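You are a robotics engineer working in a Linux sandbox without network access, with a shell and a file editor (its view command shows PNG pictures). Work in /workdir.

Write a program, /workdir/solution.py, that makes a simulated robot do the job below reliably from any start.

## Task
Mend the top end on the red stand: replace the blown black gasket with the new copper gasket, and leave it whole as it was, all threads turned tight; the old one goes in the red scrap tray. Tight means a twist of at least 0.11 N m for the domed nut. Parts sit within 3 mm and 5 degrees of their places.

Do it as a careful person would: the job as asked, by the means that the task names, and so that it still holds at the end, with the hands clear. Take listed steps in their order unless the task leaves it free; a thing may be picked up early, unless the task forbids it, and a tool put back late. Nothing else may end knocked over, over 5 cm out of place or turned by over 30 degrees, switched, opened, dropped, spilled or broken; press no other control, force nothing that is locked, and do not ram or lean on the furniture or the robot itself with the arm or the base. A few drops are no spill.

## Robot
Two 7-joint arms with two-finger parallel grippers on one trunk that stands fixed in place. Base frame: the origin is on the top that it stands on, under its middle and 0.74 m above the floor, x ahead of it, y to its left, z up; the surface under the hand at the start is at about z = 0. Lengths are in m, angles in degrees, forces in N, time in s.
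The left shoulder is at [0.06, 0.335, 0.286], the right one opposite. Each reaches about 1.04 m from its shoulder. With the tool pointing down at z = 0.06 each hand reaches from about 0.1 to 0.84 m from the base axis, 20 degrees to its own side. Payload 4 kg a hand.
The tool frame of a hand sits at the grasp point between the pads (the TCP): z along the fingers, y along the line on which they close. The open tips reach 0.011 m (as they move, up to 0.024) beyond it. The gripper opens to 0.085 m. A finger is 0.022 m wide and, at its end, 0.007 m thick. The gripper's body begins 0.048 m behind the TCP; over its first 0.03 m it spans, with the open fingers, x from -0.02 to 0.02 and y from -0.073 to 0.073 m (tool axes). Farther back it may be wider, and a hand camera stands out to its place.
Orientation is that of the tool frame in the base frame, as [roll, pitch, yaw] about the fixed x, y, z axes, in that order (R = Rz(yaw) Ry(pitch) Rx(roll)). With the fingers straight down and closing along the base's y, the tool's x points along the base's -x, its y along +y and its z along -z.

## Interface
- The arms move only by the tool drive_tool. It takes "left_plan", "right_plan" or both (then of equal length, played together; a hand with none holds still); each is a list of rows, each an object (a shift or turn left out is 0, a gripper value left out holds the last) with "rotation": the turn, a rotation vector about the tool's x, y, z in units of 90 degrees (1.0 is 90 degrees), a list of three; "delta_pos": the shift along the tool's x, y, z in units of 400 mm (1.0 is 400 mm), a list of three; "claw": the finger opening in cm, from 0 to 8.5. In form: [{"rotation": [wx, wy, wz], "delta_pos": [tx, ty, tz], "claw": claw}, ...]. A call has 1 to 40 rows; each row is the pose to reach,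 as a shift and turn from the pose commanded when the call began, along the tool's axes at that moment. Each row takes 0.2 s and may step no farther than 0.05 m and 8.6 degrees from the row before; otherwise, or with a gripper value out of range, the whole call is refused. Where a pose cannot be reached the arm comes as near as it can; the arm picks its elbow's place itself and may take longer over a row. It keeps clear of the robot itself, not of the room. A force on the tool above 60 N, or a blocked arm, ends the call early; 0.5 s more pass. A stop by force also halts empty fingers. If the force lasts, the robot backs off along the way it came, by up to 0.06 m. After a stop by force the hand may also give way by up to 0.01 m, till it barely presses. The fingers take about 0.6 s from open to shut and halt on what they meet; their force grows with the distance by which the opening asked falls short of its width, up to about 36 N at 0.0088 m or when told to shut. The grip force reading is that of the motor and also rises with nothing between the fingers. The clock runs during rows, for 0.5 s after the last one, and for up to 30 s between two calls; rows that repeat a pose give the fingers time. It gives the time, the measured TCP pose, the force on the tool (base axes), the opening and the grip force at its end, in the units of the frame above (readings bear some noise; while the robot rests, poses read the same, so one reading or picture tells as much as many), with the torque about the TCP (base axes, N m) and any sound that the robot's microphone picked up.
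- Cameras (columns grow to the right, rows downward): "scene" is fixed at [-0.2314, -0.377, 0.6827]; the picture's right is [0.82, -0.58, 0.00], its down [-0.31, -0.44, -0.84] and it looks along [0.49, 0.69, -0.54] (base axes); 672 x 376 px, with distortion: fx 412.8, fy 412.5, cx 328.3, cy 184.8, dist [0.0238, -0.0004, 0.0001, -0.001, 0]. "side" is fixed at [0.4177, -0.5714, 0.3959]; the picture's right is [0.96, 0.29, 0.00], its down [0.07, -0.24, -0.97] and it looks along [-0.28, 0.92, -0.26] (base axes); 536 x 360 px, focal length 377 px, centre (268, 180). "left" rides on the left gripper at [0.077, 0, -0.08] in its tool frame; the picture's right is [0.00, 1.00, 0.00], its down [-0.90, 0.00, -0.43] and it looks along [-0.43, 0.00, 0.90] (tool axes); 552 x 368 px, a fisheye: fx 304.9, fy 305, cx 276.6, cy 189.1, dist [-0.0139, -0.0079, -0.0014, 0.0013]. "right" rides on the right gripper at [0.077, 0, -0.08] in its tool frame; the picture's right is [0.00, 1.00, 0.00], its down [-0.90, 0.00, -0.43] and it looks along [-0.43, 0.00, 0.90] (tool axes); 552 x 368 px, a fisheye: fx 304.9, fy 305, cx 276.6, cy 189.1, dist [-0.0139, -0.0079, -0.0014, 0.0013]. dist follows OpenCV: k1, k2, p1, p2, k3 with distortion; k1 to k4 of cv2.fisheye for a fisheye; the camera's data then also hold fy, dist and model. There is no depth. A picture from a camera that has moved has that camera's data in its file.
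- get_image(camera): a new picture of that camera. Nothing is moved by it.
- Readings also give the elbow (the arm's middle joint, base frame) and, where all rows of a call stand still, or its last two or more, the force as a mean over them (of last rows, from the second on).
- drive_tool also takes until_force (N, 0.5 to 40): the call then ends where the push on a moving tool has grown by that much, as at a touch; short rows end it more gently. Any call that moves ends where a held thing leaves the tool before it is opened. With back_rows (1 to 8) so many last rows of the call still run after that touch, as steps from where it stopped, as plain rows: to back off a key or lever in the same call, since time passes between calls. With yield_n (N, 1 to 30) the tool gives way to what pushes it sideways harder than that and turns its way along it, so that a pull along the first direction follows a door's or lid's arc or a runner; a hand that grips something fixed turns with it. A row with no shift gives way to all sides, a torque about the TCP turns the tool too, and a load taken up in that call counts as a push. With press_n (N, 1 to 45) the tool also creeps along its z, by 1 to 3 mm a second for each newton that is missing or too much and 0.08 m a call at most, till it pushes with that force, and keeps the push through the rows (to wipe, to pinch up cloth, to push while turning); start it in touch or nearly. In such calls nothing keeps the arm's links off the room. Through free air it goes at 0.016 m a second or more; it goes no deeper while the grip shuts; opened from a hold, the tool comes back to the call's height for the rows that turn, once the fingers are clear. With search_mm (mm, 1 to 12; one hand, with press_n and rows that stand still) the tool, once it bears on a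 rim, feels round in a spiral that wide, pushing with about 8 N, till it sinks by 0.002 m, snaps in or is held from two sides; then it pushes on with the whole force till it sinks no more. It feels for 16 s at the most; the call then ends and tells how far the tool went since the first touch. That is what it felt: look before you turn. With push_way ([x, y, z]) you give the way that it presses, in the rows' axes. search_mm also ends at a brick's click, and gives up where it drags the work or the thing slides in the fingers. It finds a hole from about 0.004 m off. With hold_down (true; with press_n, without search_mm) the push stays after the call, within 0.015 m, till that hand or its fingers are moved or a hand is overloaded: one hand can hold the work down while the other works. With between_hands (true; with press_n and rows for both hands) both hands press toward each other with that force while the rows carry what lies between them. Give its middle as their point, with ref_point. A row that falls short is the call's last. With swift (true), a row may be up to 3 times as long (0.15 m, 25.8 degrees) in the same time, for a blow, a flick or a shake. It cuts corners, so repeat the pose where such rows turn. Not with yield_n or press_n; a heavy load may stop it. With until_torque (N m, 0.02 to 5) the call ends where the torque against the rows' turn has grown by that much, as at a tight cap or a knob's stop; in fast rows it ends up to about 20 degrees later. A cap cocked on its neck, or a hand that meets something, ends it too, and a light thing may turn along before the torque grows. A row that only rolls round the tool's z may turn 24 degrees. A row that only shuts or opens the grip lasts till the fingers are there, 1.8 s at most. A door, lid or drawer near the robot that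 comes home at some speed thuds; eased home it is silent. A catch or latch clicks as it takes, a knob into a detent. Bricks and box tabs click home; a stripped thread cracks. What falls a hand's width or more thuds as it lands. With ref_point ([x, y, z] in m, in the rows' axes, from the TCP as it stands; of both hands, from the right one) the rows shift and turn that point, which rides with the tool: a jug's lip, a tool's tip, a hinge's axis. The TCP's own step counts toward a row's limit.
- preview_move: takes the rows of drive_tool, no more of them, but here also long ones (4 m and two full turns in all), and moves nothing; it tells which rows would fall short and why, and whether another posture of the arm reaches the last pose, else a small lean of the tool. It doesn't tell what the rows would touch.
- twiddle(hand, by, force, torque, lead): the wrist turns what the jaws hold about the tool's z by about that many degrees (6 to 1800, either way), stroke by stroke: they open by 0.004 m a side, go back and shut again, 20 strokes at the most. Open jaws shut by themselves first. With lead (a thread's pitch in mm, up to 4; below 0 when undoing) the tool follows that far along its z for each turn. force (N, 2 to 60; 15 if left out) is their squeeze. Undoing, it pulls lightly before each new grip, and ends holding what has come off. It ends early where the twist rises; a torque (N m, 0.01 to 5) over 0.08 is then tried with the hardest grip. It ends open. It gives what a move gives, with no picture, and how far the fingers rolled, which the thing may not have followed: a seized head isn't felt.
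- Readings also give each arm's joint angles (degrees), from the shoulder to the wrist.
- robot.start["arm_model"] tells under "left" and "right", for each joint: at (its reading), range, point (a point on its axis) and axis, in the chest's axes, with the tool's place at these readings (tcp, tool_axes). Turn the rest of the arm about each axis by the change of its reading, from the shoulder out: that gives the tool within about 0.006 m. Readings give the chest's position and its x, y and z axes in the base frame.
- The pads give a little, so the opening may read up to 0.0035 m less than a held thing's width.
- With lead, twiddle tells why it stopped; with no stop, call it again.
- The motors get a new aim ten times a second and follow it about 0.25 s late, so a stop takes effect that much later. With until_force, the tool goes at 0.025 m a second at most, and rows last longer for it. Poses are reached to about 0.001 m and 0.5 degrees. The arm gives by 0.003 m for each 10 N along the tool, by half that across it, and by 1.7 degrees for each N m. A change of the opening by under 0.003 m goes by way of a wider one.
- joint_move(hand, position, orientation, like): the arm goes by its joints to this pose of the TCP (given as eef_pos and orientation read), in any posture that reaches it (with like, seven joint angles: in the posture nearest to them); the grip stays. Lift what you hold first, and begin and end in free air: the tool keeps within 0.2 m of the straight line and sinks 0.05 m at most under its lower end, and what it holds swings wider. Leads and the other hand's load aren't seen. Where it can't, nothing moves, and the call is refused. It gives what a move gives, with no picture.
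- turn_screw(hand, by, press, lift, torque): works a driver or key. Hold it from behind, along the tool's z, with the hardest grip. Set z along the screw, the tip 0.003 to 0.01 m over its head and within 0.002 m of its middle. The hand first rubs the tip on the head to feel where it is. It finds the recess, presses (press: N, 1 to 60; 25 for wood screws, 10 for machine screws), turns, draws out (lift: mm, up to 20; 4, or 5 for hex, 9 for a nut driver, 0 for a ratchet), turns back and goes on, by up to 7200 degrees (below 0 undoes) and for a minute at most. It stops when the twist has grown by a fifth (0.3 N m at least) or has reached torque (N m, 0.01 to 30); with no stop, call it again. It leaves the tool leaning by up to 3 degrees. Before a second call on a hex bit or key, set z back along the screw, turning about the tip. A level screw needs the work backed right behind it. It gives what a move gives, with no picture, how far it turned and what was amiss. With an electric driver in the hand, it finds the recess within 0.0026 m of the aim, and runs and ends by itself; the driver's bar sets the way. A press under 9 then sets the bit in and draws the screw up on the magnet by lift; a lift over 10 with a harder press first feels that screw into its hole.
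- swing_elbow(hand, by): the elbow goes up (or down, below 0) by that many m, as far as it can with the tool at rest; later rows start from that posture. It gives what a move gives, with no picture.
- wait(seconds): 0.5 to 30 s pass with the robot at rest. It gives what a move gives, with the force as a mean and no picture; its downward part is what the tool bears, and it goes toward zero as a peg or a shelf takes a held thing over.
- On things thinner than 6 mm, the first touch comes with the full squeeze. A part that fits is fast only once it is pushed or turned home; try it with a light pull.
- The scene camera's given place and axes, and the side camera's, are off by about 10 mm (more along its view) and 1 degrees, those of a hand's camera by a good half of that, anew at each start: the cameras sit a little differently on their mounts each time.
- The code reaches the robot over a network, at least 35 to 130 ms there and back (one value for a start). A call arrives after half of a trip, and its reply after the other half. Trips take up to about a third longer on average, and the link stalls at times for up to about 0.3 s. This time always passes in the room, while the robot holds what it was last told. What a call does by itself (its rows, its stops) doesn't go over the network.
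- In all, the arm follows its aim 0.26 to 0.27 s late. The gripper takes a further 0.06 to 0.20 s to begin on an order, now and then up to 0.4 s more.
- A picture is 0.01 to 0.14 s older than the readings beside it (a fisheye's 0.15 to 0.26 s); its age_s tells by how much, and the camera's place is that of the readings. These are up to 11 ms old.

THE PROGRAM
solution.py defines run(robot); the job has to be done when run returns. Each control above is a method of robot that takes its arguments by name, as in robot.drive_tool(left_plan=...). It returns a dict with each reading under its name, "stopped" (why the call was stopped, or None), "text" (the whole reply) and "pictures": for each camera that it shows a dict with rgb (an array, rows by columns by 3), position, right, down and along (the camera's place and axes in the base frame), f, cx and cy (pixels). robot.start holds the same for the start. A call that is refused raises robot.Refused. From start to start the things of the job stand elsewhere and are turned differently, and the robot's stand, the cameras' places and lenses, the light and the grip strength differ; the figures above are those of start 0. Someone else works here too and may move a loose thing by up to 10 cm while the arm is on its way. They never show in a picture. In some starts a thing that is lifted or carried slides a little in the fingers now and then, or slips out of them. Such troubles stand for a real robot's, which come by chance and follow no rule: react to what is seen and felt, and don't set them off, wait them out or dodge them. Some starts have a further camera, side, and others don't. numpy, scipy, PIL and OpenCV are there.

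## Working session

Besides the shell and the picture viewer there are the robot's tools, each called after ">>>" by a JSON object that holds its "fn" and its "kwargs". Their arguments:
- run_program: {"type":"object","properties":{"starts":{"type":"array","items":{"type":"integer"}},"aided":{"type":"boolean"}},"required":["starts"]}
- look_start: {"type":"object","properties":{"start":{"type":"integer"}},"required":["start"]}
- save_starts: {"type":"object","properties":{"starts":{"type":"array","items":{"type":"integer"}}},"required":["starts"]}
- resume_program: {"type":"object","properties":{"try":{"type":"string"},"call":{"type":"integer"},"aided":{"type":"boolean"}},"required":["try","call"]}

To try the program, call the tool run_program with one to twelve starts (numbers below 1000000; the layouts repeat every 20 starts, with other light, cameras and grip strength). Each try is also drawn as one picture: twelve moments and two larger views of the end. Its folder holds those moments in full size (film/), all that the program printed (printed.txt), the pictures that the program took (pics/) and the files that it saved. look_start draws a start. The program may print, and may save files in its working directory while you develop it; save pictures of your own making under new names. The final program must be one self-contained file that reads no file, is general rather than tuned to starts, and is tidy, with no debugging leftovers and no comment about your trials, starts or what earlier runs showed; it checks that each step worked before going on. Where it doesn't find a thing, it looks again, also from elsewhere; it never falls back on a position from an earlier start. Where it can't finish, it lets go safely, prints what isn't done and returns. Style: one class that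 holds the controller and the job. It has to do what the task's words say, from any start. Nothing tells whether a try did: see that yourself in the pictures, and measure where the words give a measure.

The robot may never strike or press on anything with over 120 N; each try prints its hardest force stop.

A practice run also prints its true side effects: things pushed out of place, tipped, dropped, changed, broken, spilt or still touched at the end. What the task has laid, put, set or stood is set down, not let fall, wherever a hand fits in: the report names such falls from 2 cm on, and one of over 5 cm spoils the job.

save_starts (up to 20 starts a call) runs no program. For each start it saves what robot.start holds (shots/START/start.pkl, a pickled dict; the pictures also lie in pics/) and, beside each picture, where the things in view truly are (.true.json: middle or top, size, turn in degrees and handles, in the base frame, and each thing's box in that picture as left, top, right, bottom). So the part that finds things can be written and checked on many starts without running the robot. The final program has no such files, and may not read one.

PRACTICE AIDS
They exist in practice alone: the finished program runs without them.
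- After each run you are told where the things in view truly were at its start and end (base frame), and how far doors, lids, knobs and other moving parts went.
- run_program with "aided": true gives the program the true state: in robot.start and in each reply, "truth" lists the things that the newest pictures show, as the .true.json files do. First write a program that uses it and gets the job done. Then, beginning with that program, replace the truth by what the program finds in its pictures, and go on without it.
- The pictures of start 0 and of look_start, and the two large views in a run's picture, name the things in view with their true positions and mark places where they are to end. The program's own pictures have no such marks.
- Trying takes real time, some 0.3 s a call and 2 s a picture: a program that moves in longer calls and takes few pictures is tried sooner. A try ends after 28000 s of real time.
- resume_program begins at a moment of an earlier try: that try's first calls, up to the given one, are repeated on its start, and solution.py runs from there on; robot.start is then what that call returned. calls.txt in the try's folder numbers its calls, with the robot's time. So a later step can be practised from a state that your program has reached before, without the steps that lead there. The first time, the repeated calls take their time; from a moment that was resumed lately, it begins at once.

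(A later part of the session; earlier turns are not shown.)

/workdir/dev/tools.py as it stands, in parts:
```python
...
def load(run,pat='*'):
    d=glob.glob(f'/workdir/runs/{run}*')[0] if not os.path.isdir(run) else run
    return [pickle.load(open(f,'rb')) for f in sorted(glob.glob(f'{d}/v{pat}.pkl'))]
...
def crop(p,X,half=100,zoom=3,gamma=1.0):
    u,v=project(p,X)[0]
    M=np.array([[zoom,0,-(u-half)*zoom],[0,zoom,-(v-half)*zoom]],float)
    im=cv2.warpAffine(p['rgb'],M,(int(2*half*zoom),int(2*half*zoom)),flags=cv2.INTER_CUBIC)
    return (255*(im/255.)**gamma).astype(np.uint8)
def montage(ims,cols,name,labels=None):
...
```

```bash
cd /workdir; cat dev/base2.py; echo ------; cat dev/e6.py; echo -----; cat dev/e7.py
```

```text
import pickle, time, sys
import numpy as np
import cv2
from scipy.spatial.transform import Rotation as Rot

def rz(a): return Rot.from_euler('z',a,degrees=True).as_matrix()
def ry(a): return Rot.from_euler('y',a,degrees=True).as_matrix()
def rx(a): return Rot.from_euler('x',a,degrees=True).as_matrix()
FLIP=np.diag([1.,-1,-1])
def frame(h,tilt=0): return rz(h)@FLIP@ry(tilt)
def reach(w): return 0.0241-0.058+np.sqrt(0.058**2-(max(w-0.012,0)/2)**2)
def wrap(a,period=360): return (a+period/2)%period-period/2

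class Dev:
    def __init__(s, robot):
        s.r=robot; s.last=robot.start; s.n=0
        s.logf=open('log.txt','w')
        if 'right_eef_pos' not in s.last: s.last=robot.wait(seconds=0.5)
        s.p=s.pos(); R=s.rot()
        J=s.last['right_joint angles']
        h=np.degrees(np.arctan2(R[1,0],R[0,0])); guess=J[6]+np.degrees(np.arctan2(s.p[1]+0.33,s.p[0]-0.06))
        s.h=guess+wrap(h-guess); s.tilt=0; s.R=R
    def log(s,*a):
        print(*a,file=s.logf,flush=True)
    def pos(s): return np.array(s.last['right_eef_pos'])
    def rot(s): return Rot.from_euler('xyz',s.last['right_orientation'],degrees=True).as_matrix()
    def force(s): return np.array(s.last['right_contact_force'])
    def show(s,tag=''):
        l=s.last;h='right'
        s.log(tag,'t',l['t'],'p',l[h+'_eef_pos'],'e',((s.pos()-s.p)*1000).round(1).tolist(),Rot.from_matrix(s.rot()@s.R.T).as_rotvec(degrees=True).round(1).tolist(),'h',round(s.h),'F',l[h+'_contact_force'],'M',l[h+'_moment'],'op',l[h+'_opening'],'g',l[h+'_grasp_force'],'J',[round(j) for j in l[h+'_joint angles']],(l['stopped'] or '')[:70])
    def extra(s):
        std=('t:','left','right','chest')
        return ' | '.join(l for l in s.last['text'].split('\n') if not l.startswith(std))
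    def play(s,way,**kw):
        # way: list of (p,h,tilt,claw)
        while way:
            part,way=way[:40],way[40:]
            rows=[]
            for p,h,tilt,claw in part:
                R=frame(h,tilt)
                w=Rot.from_matrix(s.R.T@R).as_rotvec(degrees=True)
                row={'delta_pos':(s.R.T@(p-s.p)/0.4).tolist(),'rotation':(w/90).tolist()}
                if claw is not None: row['claw']=float(claw*100)
                rows.append(row)
            s.last=s.r.drive_tool(right_plan=rows,**kw)
            p0=s.p
            s.p,s.h,s.tilt=np.array(part[-1][0]),part[-1][1],part[-1][2]; s.R=frame(s.h,s.tilt)
            if not s.last['stopped'] and not kw and (np.linalg.norm(s.pos()-s.p)>0.006 or Rot.from_matrix(s.rot()@s.R.T).magnitude()>0.05):
                s.show('SHORT'); s.log(s.extra()); raise RuntimeError('short')
            if s.last['stopped'] or any(k in kw for k in('press_n','yield_n')):
                d=s.p-p0
                if np.linalg.norm(d)>1e-4 and not any(k in kw for k in('press_n','yield_n')):
                    d/=np.linalg.norm(d); s.p=p0+d*((s.pos()-p0-s.force()*0.0003)@d)
                else: s.p=s.pos()-s.force()*[0.00015,0.00015,0.0003]
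                R=s.rot(); hm=np.degrees(np.arctan2(R[1,0],R[0,0]))
                if abs(wrap(hm-s.h))>1 or 'yield_n' in kw:
                    J=s.last['right_joint angles'];guess=J[6]+np.degrees(np.arctan2(s.p[1]+0.33,s.p[0]-0.06))
                    s.h=guess+wrap(hm-guess); s.R=frame(s.h,s.tilt)
                return False
        return True
    def line(s,a,b,step=0.045,ease=True,claw=None):
        (p0,h0,t0),(p1,h1,t1)=a,b
        L=np.linalg.norm(p1-p0); roll=abs(t1)+abs(t0)<1e-6 and L<0.004
        n=max(L/step,np.hypot(h1-h0,t1-t0)/(23.5 if roll else 8.3),1e-6)
        tail=[x/L for x in (0.012,0.004,0.001) if ease and x<0.6*L and x<step]
        k=1-(tail[0] if tail else 0)
        m=int(np.ceil(n*k))
        us=[k*i/m for i in range(1,m+1)]+[1-x for x in tail[1:]]+([1] if tail else [])
        return [(p0+(p1-p0)*u,h0+(h1-h0)*u,t0+(t1-t0)*u,claw) for u in us]
    def go(s,p=None,h=None,tilt=None,step=0.045,ease=True,claw=None,hold=0,**kw):
        b=(s.p if p is None else np.array(p,float),s.h if h is None else h,s.tilt if tilt is None else tilt)
        way=s.line((s.p,s.h,s.tilt),b,step,ease,claw)
        return s.play(way+[way[-1]]*hold,**kw)
    def hop(s,p,h,z=0.27,tilt=0,claw=None):
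        p=np.array(p,float); z=max(z,p[2])
        a=(s.p,s.h,s.tilt); b=(np.r_[s.p[:2],max(z,s.p[2])],s.h,s.tilt); c=(np.r_[p[:2],z],h,tilt); e=(p,h,tilt)
        way=s.line(a,b,ease=False) if b[0][2]>a[0][2]+1e-3 else []
        if abs(h-s.h)>60:
            b2=(b[0],h,s.tilt); way+=s.line(b,b2,ease=False); b=b2
        way+=s.line(b,c,ease=z<=p[2],claw=claw)
        if z>p[2]: way+=s.line(c,e,claw=claw)
        return s.play(way)
    def grip(s,w,hold=0):
        return s.play([(s.p,s.h,s.tilt,w)]*(1+hold))
    def wait(s,t=0.5): s.last=s.r.wait(seconds=t)
    def pic(s,tag='',cam='right'):
        rep=s.r.get_image(camera=cam)
        p=dict(rep['pictures'][cam])
        for k in s.last:
            if k.startswith('right_') or k=='t': p[k]=s.last[k]
        p['truth']=rep.get('truth'); p['tag']=tag; p['cam']=cam
        pickle.dump(p,open(f'v{s.n:03d}_{cam}_{tag}.pkl','wb')); s.n+=1
        s.tr=p['truth']
        return p
    def truth(s,*names):
        for x in s.tr or []:
            if any(n in x['name'] for n in names): s.log('   T',x['name'],x.get('centre'),x['yaw'],x.get('tilt'),x.get('foot_top_z'))
    def find(s,name,tr=None):
        for x in tr or s.r.start['truth']:
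            if x['name']==name: return x
    def park_left(s,az=75):
        p0=np.array(s.last['left_eef_pos']); R0=Rot.from_euler('xyz',s.last['left_orientation'],degrees=True).as_matrix()
        S=np.array([0.06,0.33,0]); v=p0-S; a0=np.degrees(np.arctan2(v[1],v[0])); r0=np.hypot(*v[:2])
        n=max(4,int(abs(az-a0)/6)+1); rows=[]
        for i in range(1,n+1):
            u=i/n; a=a0+(az-a0)*u
            p=S+rz(a)@[r0+(0.33-r0)*u,0,p0[2]+(0.45-p0[2])*u]
            rows.append({'delta_pos':(R0.T@(p-p0)/0.4).tolist(),'rotation':[0,0,-(a-a0)/90]})
        s.last=s.r.drive_tool(left_plan=rows)
        s.log('left',s.last['left_eef_pos'],s.last['left_joint angles'],s.last['stopped'])
    def jmove(s,p,h,tilt=0):
        az=np.degrees(np.arctan2(p[1]+0.33,p[0]-0.06))
        R=frame(h,tilt)
        s.last=s.r.joint_move(hand='right',position=list(map(float,p)),orientation=Rot.from_matrix(R).as_euler('xyz',degrees=True).tolist(),like=[float(az),30,0,70,0,80,float(h-az)])
        s.p,s.h,s.tilt,s.R=np.array(p,float),h,tilt,R
    def view(s,target,dist,h,elev):
        tilt=elev-25.5
        R=frame(h,-tilt); along=R@np.array([-0.43,0,0.903])
        return np.array(target)-dist*along-R@np.array([0.077,0,-0.08]),-tilt

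def run(robot):
    d=Dev(robot)
    try: job(d,robot)
    except Exception as e:
        import traceback; d.log(traceback.format_exc()); print('EXC',e)
------
def undo(d,N,h0,S):
    z=0.2005
    d.hop(N+[0,0,0.225],h0,claw=0.024); d.pic('abovenut')
    d.go(N+[0,0,z],step=0.01); d.show('at')
    turned=0
    for i in range(20):
        P=lambda z:N+[0,0,z]
        way=[]
        if i:
            way+=[(d.p,d.h,0,0.023)]+d.line((d.p,d.h,0),(P(z),h0,0),ease=False)
        way+=[(P(z),h0,0,0.0)]
        z+=0.00125*S/360; turned+=S
        way+=d.line((way[-1][0],h0,0),(P(z+0.0012),h0+S,0),ease=False); way+=[way[-1]]*2
        ok=d.play(way); d.show(f'stroke {turned}')
        if not ok: return False
        if turned>2000 and d.force()[2]>-2:
            p=d.p.copy()
            if d.go(d.p+[0,0,0.005],step=0.002,until_force=6): 
                d.show('off'); return True
            d.show('still on')
def run(robot):
    d=Dev(robot)
    E=np.array(d.find('rocker carrier')['centre']); E[2]=0
    d.park_left()
    d.jmove(E+[0.1,0,0.33],180)
    k=0
    for sx,sy in [(1,-1),(-1,1),(1,1),(-1,-1)]:
        N=E+[0.024*sx,0.029*sy,0]
        if not undo(d,N,-90,300): return
        d.go(d.p+[0,0,0.02]); d.pic('nutheld'); d.truth('nut')
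        S=E+[-0.045+0.035*k,0.15,0]; k+=1
        d.hop(S+[0,0,0.04],30,z=0.24); d.pic('nutlow'); d.show('low')
        d.go(S+[0,0,0.02],step=0.004,until_force=2.5); d.show('set')
        d.grip(0.026); d.go(d.p+[0,0,0.05]); d.pic('nutset'); d.truth('nut')
    d.hop(E+[0,0,0.23],0,claw=0.026); d.pic('carrier')
    d.go(E+[0,0,0.1995],step=0.01); d.grip(0.0); d.show('carrier'); d.pic('carriergrip')
    d.go(E+[0,0,0.265],step=0.005,until_force=12); d.show('carrier up'); d.wait(); d.show('w'); d.pic('carrierup'); d.truth('carrier','cam')
    S=E+[0.13,0.04,0]
    d.hop(S+[0,0,0.075],0,z=0.265); d.pic('carrierlow'); d.truth('carrier')
    d.go(S+[0,0,0.05],step=0.004,until_force=3); d.show('set'); d.grip(0.03); d.go(d.p+[0,0,0.04]); d.pic('carrierset'); d.truth('carrier')
    for h,elev,dist in [(0,0,0.17),(0,25.5,0.15),(0,50,0.19),(-45,50,0.19),(-90,25.5,0.15),(-90,55,0.2),(90,25.5,0.15),(180,25.5,0.15),(180,50,0.19)]:
        p,t=d.view(E+[0,0,0.145],dist,h,elev)
        d.hop(p,h,tilt=t,claw=0.085); d.show('view'); d.pic(f'head_{h}_{elev}')
    d.truth('carrier','cam','head','nut')
    d.hop(E+[0,0,0.27],0); d.show('end')
-----
def job(d,robot):
    E=np.array(d.find('rocker carrier')['centre']); E[2]=0
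    d.park_left(75)
    d.go([0.25,0.08,0.42],180); d.pic('survey180')
    for h in (180,90,0,-90):
        d.hop(E+rz(h)@[-0.01,0,0.30],h); d.pic(f'eng{h}')
        if h==0:
            d.go([0.33,0.08,0.42],0); d.pic('survey0')
    def prev(tag):
        for sx,sy in [(-1,1),(-1,-1),(1,1)]:
            N=E+[0.024*sx,0.029*sy,0.2]
            rows=[{'delta_pos':(d.R.T@(N-d.p)/0.4).tolist(),'rotation':[0,0,-(h-d.h)/90],'claw':2.4} for h in [-30]+list(range(-90,256,15))]
            d.log(tag,sx,sy,robot.preview_move(right_plan=rows)['text'][:600])
    if E[0]<0.2 and E[1]>0.15:
        d.hop(E+[0,0,0.3],-30,claw=0.024)
        prev(75)
        d.park_left(110); prev(110)
        d.park_left(145); prev(145); d.pic('left','scene')
    d.hop(E+[0.08,-0.1,0.3],0,claw=0.085); d.pic('g0')
    g=d.find('new copper gasket',d.tr) or d.find('new copper gasket')
    h=g['yaw']+180
    d.hop(np.array(g['centre'])+[0,0,0.2],h,tilt=20,claw=0.04); d.pic('g1'); d.truth('copper')
    for k in range(3):
        g=d.find('new copper gasket',d.tr); h=g['yaw']+180
        G=np.array(g['centre'])+rz(g['yaw'])@[0.054,0,0]
        P=G-frame(h,20)[:,2]*0.014
        d.hop(P+[0,0,0.05],h,tilt=20,z=0.08,claw=0.04); d.pic('g2'); d.truth('copper')
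        g2=d.find('new copper gasket',d.tr)
        if np.linalg.norm(np.array(g2['centre'])-g['centre'])>0.002: d.log('MOVED'); continue
        d.go(P,step=0.015); d.pic('g3'); d.grip(0.0); d.show('grip'); d.pic('g4'); d.truth('copper')
        d.go(P+[0,0,0.03],step=0.01,hold=3); d.show('up'); d.pic('g5'); d.truth('copper')
        Q=E+[0,-0.064,0.22]-frame(90,20)[:,2]*0.014
        d.hop(Q,90,tilt=20,z=Q[2]); d.show('over'); d.pic('g6'); d.truth('copper')
        if d.last['right_opening']<0.005: break
        d.hop(P+[0,0,0.01],h,tilt=20,z=Q[2]); d.show('back'); d.pic('g7'); d.truth('copper')
        if d.last['right_opening']<0.005: break
        d.go(P-[0,0,0.004],step=0.003,until_force=2); d.show('down'); d.grip(0.04); d.go(P+[0,0,0.05]); d.pic('g8'); d.truth('copper')
        if k==1: break
    d.pic('end','scene'); d.truth('copper')
```

```bash
cd /workdir; cat dev/tools.py; for s in 8 0 17 7; do echo "== $s"; cut -c1-220 runs/008_start$s/log.txt | head -70; done
```

```text
import pickle,glob,sys,os
import numpy as np, cv2
from scipy.spatial.transform import Rotation as Rot
def load(run,pat='*'):
    d=glob.glob(f'/workdir/runs/{run}*')[0] if not os.path.isdir(run) else run
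    return [pickle.load(open(f,'rb')) for f in sorted(glob.glob(f'{d}/v{pat}.pkl'))]
def cam_axes(p):
    return np.array([p['right'],p['down'],p['along']],float).T
def project(p,X,C=None,A=None):
    C=np.array(p['position']) if C is None else C
    A=cam_axes(p) if A is None else A
    v=(np.atleast_2d(X)-C)@A
    if p.get('model')=='fisheye':
        r=np.hypot(v[:,0],v[:,1]); th=np.arctan2(r,v[:,2]); k=p['dist']
        td=th*(1+k[0]*th**2+k[1]*th**4+k[2]*th**6+k[3]*th**8)
        s=td/np.maximum(r,1e-12)
        return np.c_[p['f']*v[:,0]*s+p['cx'],p['fy']*v[:,1]*s+p['cy']]
    x=v[:,0]/v[:,2];y=v[:,1]/v[:,2]
    if p.get('model')=='radial':
        k=p['dist'];r2=x*x+y*y;g=1+k[0]*r2+k[1]*r2*r2+k[4]*r2**3
        x,y=x*g+2*k[2]*x*y+k[3]*(r2+2*x*x),y*g+k[2]*(r2+2*y*y)+2*k[3]*x*y
    return np.c_[p['f']*x+p['cx'],p.get('fy',p['f'])*y+p['cy']]
def crop(p,X,half=100,zoom=3,gamma=1.0):
    u,v=project(p,X)[0]
    M=np.array([[zoom,0,-(u-half)*zoom],[0,zoom,-(v-half)*zoom]],float)
    im=cv2.warpAffine(p['rgb'],M,(int(2*half*zoom),int(2*half*zoom)),flags=cv2.INTER_CUBIC)
    return (255*(im/255.)**gamma).astype(np.uint8)
def montage(ims,cols,name,labels=None):
    h=max(i.shape[0] for i in ims);w=max(i.shape[1] for i in ims)
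    rows=(len(ims)+cols-1)//cols
    W=np.zeros((rows*h,cols*w,3),np.uint8)
    for k,i in enumerate(ims):
        if i.ndim==2: i=np.dstack([i]*3)
        i=np.ascontiguousarray(i)
        if labels: 
            i=i.copy(); cv2.putText(i,str(labels[k]),(3,14),0,0.5,(255,255,0),1,cv2.LINE_AA)
        W[(k//cols)*h:(k//cols)*h+i.shape[0],(k%cols)*w:(k%cols)*w+i.shape[1]]=i
    cv2.imwrite(f'/workdir/pics/{name}.png',W[:,:,::-1])
from scipy.optimize import least_squares
def rays_cam(p,uv):
    uv=np.atleast_2d(uv).astype(float)
    x=(uv[:,0]-p['cx'])/p['f'];y=(uv[:,1]-p['cy'])/p['fy'];td=np.hypot(x,y);th=td.copy();k=p['dist']
    for i in range(6): th=td/(1+k[0]*th**2+k[1]*th**4+k[2]*th**6+k[3]*th**8)
    s=np.sin(th)/np.maximum(td,1e-9)
    return np.c_[x*s,y*s,np.cos(th)]
def corr(p,m):
    A=Rot.from_matrix(cam_axes(p)).as_matrix()
    return np.array(p['position'])+A@m[:3],A@Rot.from_rotvec(m[3:6]).as_matrix()
def fixed(p,m):
    C,A=corr(p,m);q=dict(p);q['position']=C;q['right'],q['down'],q['along']=A.T;return q
def sift_cal(P,verbose=True):
    sift=cv2.SIFT_create(contrastThreshold=0.02,enable_precise_upscale=True)
    F=[]
    for p in P:
        g=cv2.cvtColor(p['rgb'],cv2.COLOR_RGB2GRAY);mask=np.full(g.shape,255,np.uint8);mask[225:]=0
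        k,d=sift.detectAndCompute(g,mask);F.append((rays_cam(p,[x.pt for x in k]),d))
    M=[];bf=cv2.BFMatcher()
    for i in range(len(P)):
        for j in range(i):
            if np.linalg.norm(np.array(P[i]['position'])-P[j]['position'])<0.03: continue
            m=[(a.queryIdx,a.trainIdx) for a,b in bf.knnMatch(F[i][1],F[j][1],k=2) if a.distance<0.7*b.distance]
            if len(m)>3: m=np.array(m);M.append((i,j,F[i][0][m[:,0]],F[j][0][m[:,1]]))
    def res(m):
        cs=[corr(p,m) for p in P];out=[]
        for i,j,a,b in M:
            a=a@cs[i][1].T;b=b@cs[j][1].T;t=cs[j][0]-cs[i][0]
            na=np.cross(t,a);nb=np.cross(t,b)
            out.append(305*(na*b).sum(1)/np.sqrt((na**2).sum(1)+(nb**2).sum(1)))
        return np.concatenate(out)
    m=np.zeros(6)
    for fs in (5,1.5,0.5):
        r=least_squares(res,m,loss='cauchy',f_scale=fs,x_scale=[0.001]*3+[0.003]*3);m=r.x
    e=res(m)
    if verbose: print('n',len(e),'inl',(abs(e)<1).sum(),'rms',e[abs(e)<1].std().round(2),'t',(m[:3]*1000).round(2),'w',np.degrees(m[3:]).round(2))
    return m
def ortho(p,O,U,V,hu,hv,res=0.0002,grid=0.005,gamma=1.0):
    a=np.arange(-hu,hu+1e-9,res);b=np.arange(-hv,hv+1e-9,res)
    X=np.array(O)+a[None,:,None]*np.array(U)-b[:,None,None]*np.array(V)
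    uv=project(p,X.reshape(-1,3)).reshape(len(b),len(a),2).astype(np.float32)
    im=cv2.remap(p['rgb'],uv[...,0],uv[...,1],cv2.INTER_CUBIC)
    im=(255*(im/255.)**gamma).astype(np.uint8)
    if grid:
        for x in np.arange(-int(hu/grid),int(hu/grid)+1):
            for y in np.arange(-int(hv/grid),int(hv/grid)+1):
                c=(int(round((x*grid+hu)/res)),int(round((hv-y*grid)/res)))
                cv2.circle(im,c,2 if x%2==0 and y%2==0 else 0,(255,0,255) if x and y else (0,255,0),-1)
    return im
== 8
left [0.144, 0.6487, 0.4498] [-37.4, 2.2, 40.9, 78.5, -1.6, 99.9, -165.6] None
Traceback (most recent call last):
  File "solution.py", line 123, in run
    try: job(d,robot)
         ~~~^^^^^^^^^
  File "solution.py", line 140, in job
    d.hop(E+[0,0,0.3],-30,claw=0.024)
    ~~~~~^^^^^^^^^^^^^^^^^^^^^^^^^^^^
  File "solution.py", line 82, in hop
    return s.play(way)
           ~~~~~~^^^^^
  File "solution.py", line 45, in play
    s.last=s.r.drive_tool(right_plan=rows,**kw)
           ~~~~~~~~~~~~~~^^^^^^^^^^^^^^^^^^^^^^
Refused: row 6 steps farther than a row can; nothing moved

== 0
left [0.1439, 0.6505, 0.4502] [-25.1, 2.7, 54.5, 78.5, -2.2, 100.0, -150.1] None
Traceback (most recent call last):
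  File "solution.py", line 123, in run
    try: job(d,robot)
         ~~~^^^^^^^^^
  File "solution.py", line 140, in job
    d.hop(E+[0,0,0.3],-30,claw=0.024)
    ~~~~~^^^^^^^^^^^^^^^^^^^^^^^^^^^^
  File "solution.py", line 82, in hop
    return s.play(way)
           ~~~~~~^^^^^
  File "solution.py", line 45, in play
    s.last=s.r.drive_tool(right_plan=rows,**kw)
           ~~~~~~~~~~~~~~^^^^^^^^^^^^^^^^^^^^^^
Refused: row 6 steps farther than a row can; nothing moved

== 17
left [0.1466, 0.6483, 0.449] [43.4, -34.0, 66.5, 79.2, 33.5, 111.7, 144.4] None
   T new copper gasket [0.306, -0.109, 0.021] -101.0 0 [0.02, 0.022]
   T new copper gasket [0.306, -0.109, 0.021] -101.0 0 [0.02, 0.022]
SHORT t 33.1 p [0.2973, -0.1648, 0.0537] e [2.5, 1.9, 19.5] [-0.1, 0.3, 0.2] h 79 F [-1.0, 0.4, 0.1] M [-0.02, -0.01, 0.02] op 0.0407 g 0.1 J [-32, 69, -86, 145, 93, 54, -37] 

Traceback (most recent call last):
  File "solution.py", line 123, in run
    try: job(d,robot)
         ~~~^^^^^^^^^
  File "solution.py", line 155, in job
    d.go(P,step=0.015); d.pic('g3'); d.grip(0.0); d.show('grip'); d.pic('g4'); d.truth('copper')
    ~~~~^^^^^^^^^^^^^^
  File "solution.py", line 73, in go
    return s.play(way+[way[-1]]*hold,**kw)
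           ~~~~~~^^^^^^^^^^^^^^^^^^^^^^^^^
  File "solution.py", line 49, in play
    s.show('SHORT'); s.log(s.extra()); raise RuntimeError('short')
                                       ^^^^^^^^^^^^^^^^^^^^^^^^^^^
RuntimeError: short

== 7
left [0.1459, 0.648, 0.4492] [-25.8, 2.0, 52.4, 79.1, -1.6, 99.5, -146.9] None
   T new copper gasket [0.412, 0.085, 0.021] -90.0 0 [0.02, 0.022]
   T new copper gasket [0.412, 0.085, 0.021] -90.0 0 [0.02, 0.022]
grip t 29.3 p [0.4117, 0.0259, 0.0341] e [-0.3, -0.3, -0.1] [0.1, 0.0, 0.0] h 90 F [-0.3, -0.6, 0.1] M [0.02, -0.02, -0.03] op 0.0218 g 38.0 J [3, 56, -52, 108, 58, 29, 4] 
   T new copper gasket [0.412, 0.085, 0.021] -91.0 0 [0.02, 0.022]
up t 31.6 p [0.4117, 0.0262, 0.064] e [-0.3, -0.0, -0.2] [0.1, 0.0, 0.0] h 90 F [0.6, 0.2, -0.2] M [-0.02, -0.01, 0.05] op 0.0218 g 37.1 J [1, 54, -57, 107, 54, 33, 6] 
   T new copper gasket [0.412, 0.085, 0.05] -91.0 0 [0.05, 0.051]
over t 34.5 p [0.2856, 0.1367, 0.2333] e [0.6, 0.5, 0.1] [0.1, 0.0, 0.0] h 90 F [1.3, -0.2, -0.1] M [-0.02, -0.01, 0.02] op 0.0218 g 37.6 J [16, 38, -69, 97, 39, 52, -4] 
   T new copper gasket [0.286, 0.196, 0.22] -91.0 0 [0.219, 0.221]
back t 37.5 p [0.4128, 0.0267, 0.0445] e [0.8, 0.5, 0.3] [0.1, 0.0, 0.0] h 90 F [0.0, -0.9, 0.1] M [-0.06, 0.02, -0.01] op 0.0218 g 37.3 J [2, 55, -54, 108, 57, 31, 5] 
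   T new copper gasket [0.413, 0.086, 0.031] -91.0 0 [0.03, 0.032]
down t 39.3 p [0.4128, 0.0265, 0.0345] e [0.8, 0.3, 0.1] [0.1, 0.0, 0.0] h 90 F [0.1, 0.0, 0.5] M [0.04, 0.01, 0.02] op 0.0218 g 37.6 J [3, 56, -52, 108, 58, 29, 4] stopped in row 6 (right hand): the force on the tool ch
   T new copper gasket [0.413, 0.085, 0.021] -91.0 0 [0.02, 0.022]
   T new copper gasket [0.413, 0.085, 0.021] -91.0 0 [0.02, 0.022]
grip t 45.7 p [0.413, 0.0262, 0.033] e [1.0, -0.0, -1.2] [0.1, -0.0, 0.0] h 89 F [0.2, 0.0, 1.0] M [0.01, 0.06, 0.01] op 0.0216 g 37.0 J [4, 55, -51, 108, 58, 28, 3] 
   T new copper gasket [0.413, 0.085, 0.021] -90.0 0 [0.02, 0.022]
up t 48.0 p [0.413, 0.026, 0.0637] e [1.0, -0.2, -0.5] [0.1, -0.0, 0.0] h 89 F [-0.5, 0.4, -0.2] M [0.0, 0.02, 0.0] op 0.0216 g 37.7 J [1, 53, -56, 108, 55, 33, 5] 
   T new copper gasket [0.413, 0.085, 0.052] -90.0 0 [0.051, 0.053]
over t 50.9 p [0.2849, 0.137, 0.2332] e [-0.1, 0.8, 0.0] [-0.2, -0.1, 0.1] h 90 F [0.6, 0.3, -0.4] M [-0.04, 0.0, -0.01] op 0.0216 g 37.3 J [17, 38, -68, 97, 38, 52, -4] 
   T new copper gasket [0.284, 0.196, 0.221] -89.0 0 [0.22, 0.222]
back t 53.8 p [0.4126, 0.0272, 0.0432] e [0.6, 1.0, -1.0] [-0.1, 0.1, 0.0] h 89 F [-0.2, -1.1, -0.7] M [-0.04, 0.02, -0.02] op 0.0216 g 37.4 J [3, 55, -53, 108, 57, 30, 4] 
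   T new copper gasket [0.413, 0.086, 0.031] -90.0 0 [0.03, 0.032]
down t 55.6 p [0.4121, 0.0265, 0.0329] e [0.1, 0.3, 0.0] [0.0, 0.1, 0.0] h 89 F [-0.4, -0.7, 0.0] M [0.0, -0.02, 0.01] op 0.0216 g 38.1 J [3, 55, -51, 108, 58, 28, 3] stopped in row 6 (right hand): the force on the tool 
   T new copper gasket [0.413, 0.086, 0.021] -91.0 0 [0.02, 0.022]
   T new copper gasket [0.413, 0.086, 0.021] -91.0 0 [0.02, 0.022]
```

```bash
cd /workdir; cat layouts.txt | head -30; python3 -c "
import json,glob
f=glob.glob('shots/1/pics/*scene*.true.json')+glob.glob('shots/1/*scene*.true.json')
print(f)
d=json.load(open(f[0]))
for x in (d if isinstance(d,list) else d.get('things',d)): print(x)
" | cut -c1-330; ls runs/007_start1 | head -50; ls pics
```

```text
--- 0 [0.3706, 0.4808, 0.4424] [-180.0, 0.0, -180.0] [0.3694, 0.0716, 0.3462] [180.0, 0.0, 180.0] ['scene', 'right', 'left', 'side'] [-0.0001, 0.0001, 0.2858] [-0.2314 -0.377   0.6827]
    black starter ratchet (0.25, -0.15, 0.005) [0.039, 0.039, 0.009] -90.0
    blown black gasket (0.185, 0.195, 0.097) [0.125, 0.071, 0.002] -90.0
    camshaft (0.185, 0.215, 0.151) [0.072, 0.04, 0.04] -90.0
    domed nut (0.161, 0.176, 0.182) [0.017, 0.017, 0.018] -90.0
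    domed nut (0.161, 0.234, 0.182) [0.017, 0.017, 0.018] -90.0
    domed nut (0.209, 0.176, 0.182) [0.017, 0.017, 0.018] -90.0
    domed nut (0.209, 0.234, 0.182) [0.017, 0.017, 0.018] -90.0
    finned cylinder head (0.184, 0.208, 0.129) [0.107, 0.094, 0.063] -90.0
    long steel sleeve (0.175, -0.155, 0.02) [0.02, 0.02, 0.04] -90.0
    new copper gasket (0.328, 0.023, 0.021) [0.125, 0.071, 0.002] -78.0
    ramp plate (0.35, -0.15, 0.007) [0.08, 0.08, 0.014] -90.0
    red scrap tray (0.172, 0.015, 0.012) [0.17, 0.125, 0.024] -90.0
    rocker carrier (0.185, 0.205, 0.162) [0.076, 0.066, 0.049] -90.0
    scrap tray (0.172, 0.015, 0.004) [0.164, 0.119] -90.0
    top end leaflet (0.511, 0.147, 0.133) [0.42, 0.193, 0.265] -94.0
    wooden gasket rest (0.325, 0.038, 0.01) [0.1, 0.09, 0.02] -78.0
--- 1 [0.3084, 0.2157, 0.4572] [180.0, 0.0, -180.0] [0.3716, -0.0576, 0.4605] [-180.0, 0.0, -179.9] ['scene', 'right', 'left', 'side'] [-0.0001, -0.0, 0.2858] [ 0.1442 -0.601   0.703 ]
    blown black gasket (0.285, 0.095, 0.097) [0.125, 0.071, 0.002] -90.0
    camshaft (0.285, 0.115, 0.151) [0.072, 0.04, 0.04] -90.0
    domed nut (0.261, 0.076, 0.182) [0.017, 0.017, 0.018] -90.0
    domed nut (0.261, 0.134, 0.182) [0.017, 0.017, 0.018] -90.0
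    domed nut (0.309, 0.076, 0.182) [0.017, 0.017, 0.018] -90.0
    domed nut (0.309, 0.134, 0.182) [0.017, 0.017, 0.018] -90.0
    finned cylinder head (0.284, 0.109, 0.129) [0.107, 0.094, 0.063] -90.0
    new copper gasket (0.415, -0.07, 0.021) [0.125, 0.071, 0.002] -90.0
    rocker carrier (0.285, 0.105, 0.162) [0.076, 0.066, 0.049] -90.0
    scrap tray (0.281, -0.058, 0.004) [0.164, 0.119] -99.0
    top end leaflet (0.596, 0.035, 0.133) [0.42, 0.193, 0.265] -86.0
--- 2 [0.3976, 0.4845, 0.4144] [180.0, 0.1, 180.0] [0.4589, 0.0305, 0.3706] [180.0, 0.0, 180.0] ['scene', 'right', 'left', 'side'] [-0.0, -0.0001, 0.2858] [-0.1045  0.1007  1.0065]
['shots/1/pics/000_scene.true.json']
{'name': 'new copper gasket', 'centre': [0.415, -0.07, 0.021], 'size': [0.125, 0.071, 0.002], 'yaw': -90.0, 'tilt': 0, 'foot_top_z': [0.02, 0.022], 'box': [395, 265, 444, 318]}
{'name': 'finned cylinder head', 'centre': [0.284, 0.109, 0.129], 'size': [0.107, 0.094, 0.063], 'yaw': -90.0, 'tilt': 0, 'foot_top_z': [0.097, 0.161], 'box': [314, 184, 364, 226]}
{'name': 'camshaft', 'centre': [0.285, 0.115, 0.151], 'size': [0.072, 0.04, 0.04], 'yaw': -90.0, 'tilt': 0, 'foot_top_z': [0.131, 0.172], 'box': [331, 171, 347, 204]}
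{'name': 'rocker carrier', 'centre': [0.285, 0.105, 0.162], 'size': [0.076, 0.066, 0.049], 'yaw': -90.0, 'tilt': 0, 'foot_top_z': [0.137, 0.186], 'box': [320, 171, 358, 209]}
{'name': 'domed nut', 'centre': [0.261, 0.134, 0.182], 'size': [0.017, 0.017, 0.018], 'yaw': -90.0, 'tilt': 0, 'foot_top_z': [0.173, 0.191], 'box': [320, 168, 328, 178]}
{'name': 'domed nut', 'centre': [0.309, 0.134, 0.182], 'size': [0.017, 0.017, 0.018], 'yaw': -90.0, 'tilt': 0, 'foot_top_z': [0.173, 0.191], 'box': [343, 165, 351, 176]}
{'name': 'domed nut', 'centre': [0.261, 0.076, 0.182], 'size': [0.017, 0.017, 0.018], 'yaw': -90.0, 'tilt': 0, 'foot_top_z': [0.173, 0.191], 'box': [325, 184, 334, 195]}
{'name': 'domed nut', 'centre': [0.309, 0.076, 0.182], 'size': [0.017, 0.017, 0.018], 'yaw': -90.0, 'tilt': 0, 'foot_top_z': [0.173, 0.191], 'box': [349, 182, 358, 192]}
{'name': 'blown black gasket', 'centre': [0.285, 0.095, 0.097], 'size': [0.125, 0.071, 0.002], 'yaw': -90.0, 'tilt': 0, 'foot_top_z': [0.096, 0.098], 'box': [337, 224, 350, 235]}
{'name': 'scrap tray', 'top': [0.281, -0.058, 0.004], 'size': [0.164, 0.119], 'yaw': -99.0}
{'name': 'top end leaflet', 'centre': [0.596, 0.035, 0.133], 'size': [0.42, 0.193, 0.265], 'yaw': -86.0, 'tilt': 0, 'foot_top_z': [0.0, 0.265], 'box': [405, 95, 625, 339]}
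calls.txt
film
film.png
log.txt
pics
printed.txt
solution.py
v000_right_abovenut.pkl
v001_right_nutheld.pkl
v002_right_nutlow.pkl
v003_right_nutset.pkl
v004_right_abovenut.pkl
v005_right_nutheld.pkl
v006_right_nutlow.pkl
v007_right_nutset.pkl
v008_right_abovenut.pkl
v009_right_nutheld.pkl
v010_right_nutlow.pkl
v011_right_nutset.pkl
v012_right_abovenut.pkl
v013_right_nutheld.pkl
v014_right_nutlow.pkl
v015_right_nutset.pkl
v016_right_carrier.pkl
v017_right_carriergrip.pkl
v018_right_carrierup.pkl
v019_right_carrierlow.pkl
v020_right_carrierset.pkl
v021_right_head_0_0.pkl
v022_right_head_0_25.5.pkl
v023_right_head_0_50.pkl
v024_right_head_-45_50.pkl
v025_right_head_-90_25.5.pkl
v026_right_head_-90_55.pkl
a.png
s0_left.png
s0_right.png
s0_scene.png
s0_side.png
scenes0.png
scenes1.png
```

View /workdir/start0/pics/000_scene.png

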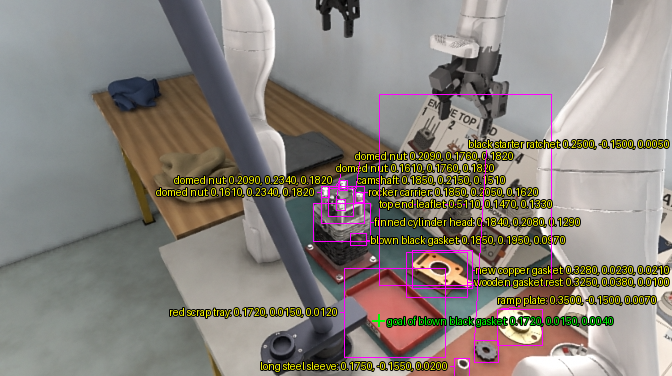

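```bash
cd /workdir/dev; python3 -c "
from tools import *
P=load('007_start1','02[1-9]*')
E=np.array([0.285,0.105,0.14])
montage([crop(p,E,half=125,zoom=2,gamma=0.8) for p in P[:9]],3,'a',[p['tag'] for p in P])
"
```

```text
(no output)
```

View /workdir/pics/a.png

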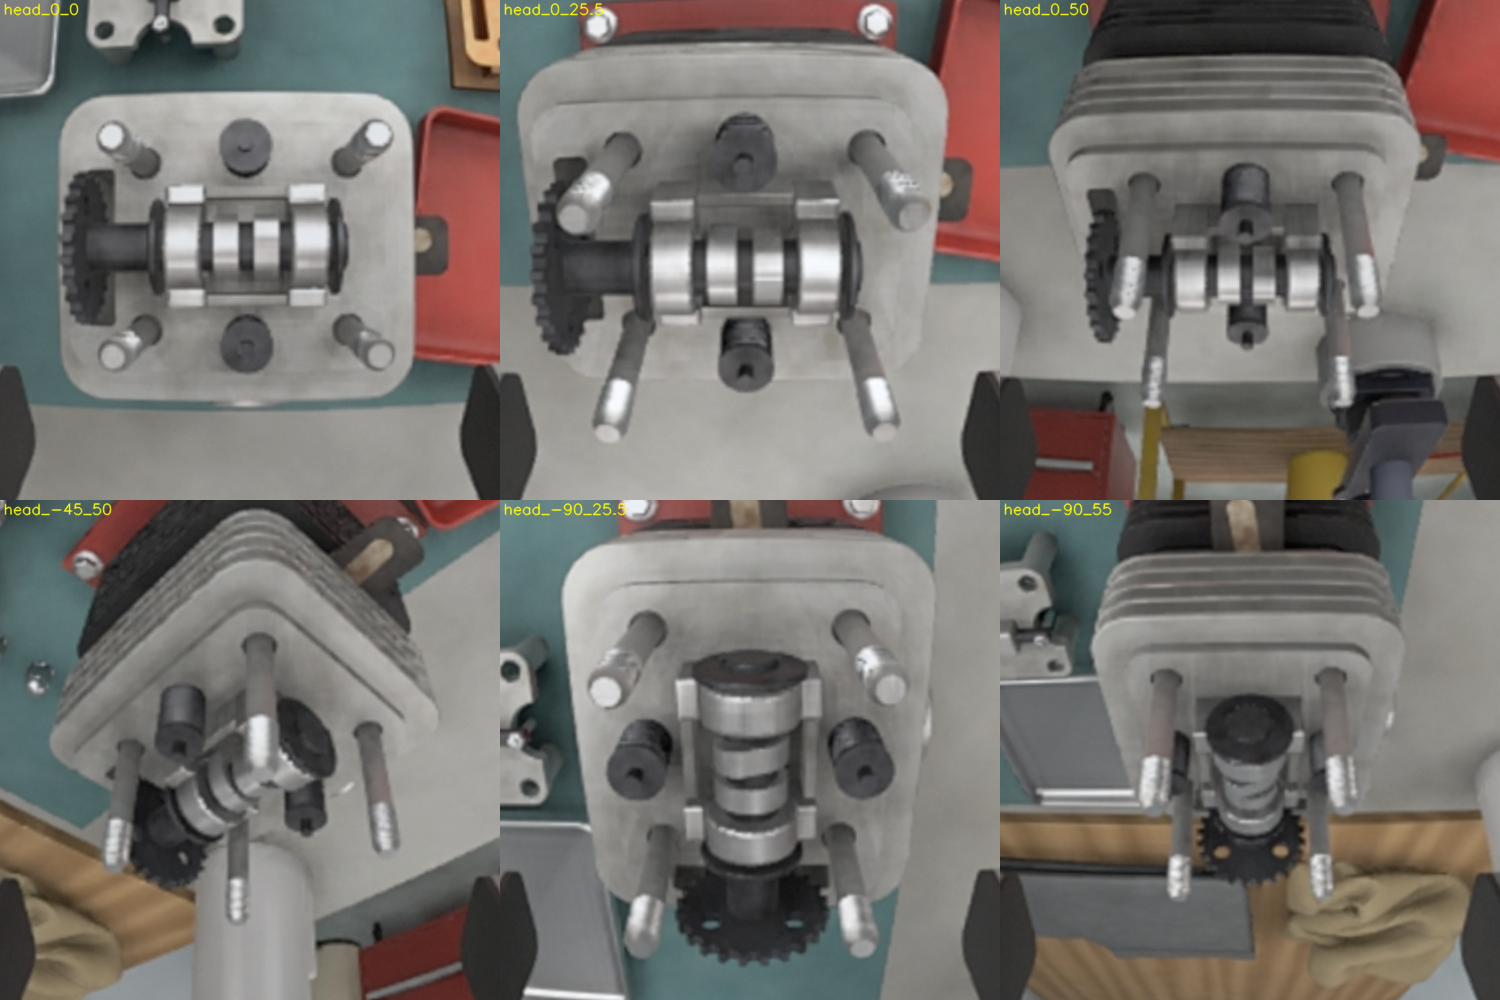

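```bash
cd /workdir/dev; python3 -c "
from tools import *
P=load('008_start9')
print([p['tag'] for p in P])
ims=[p['rgb'] for p in P[:6]]+[P[i]['rgb'] for i in (8,10,12)]
montage(ims,3,'a',[p['tag'] for p in P[:6]]+[P[i]['tag'] for i in (8,10,12)])
im=cv2.imread('/workdir/shots/9/pics/000_scene.png');print(im.shape)
"; ls /workdir/shots/9/pics
```

```text
['survey180', 'eng180', 'eng90', 'eng0', 'survey0', 'eng-90', 'g0', 'g1', 'g2', 'g3', 'g4', 'g5', 'g6', 'g7', 'g8', 'g2', 'g3', 'g4', 'g5', 'g6', 'g7', 'g8', 'end']
(376, 672, 3)
000_left.json
000_left.png
000_left.true.json
000_right.json
000_right.png
000_right.true.json
000_scene.json
000_scene.png
000_scene.true.json
000_side.json
000_side.png
000_side.true.json
```

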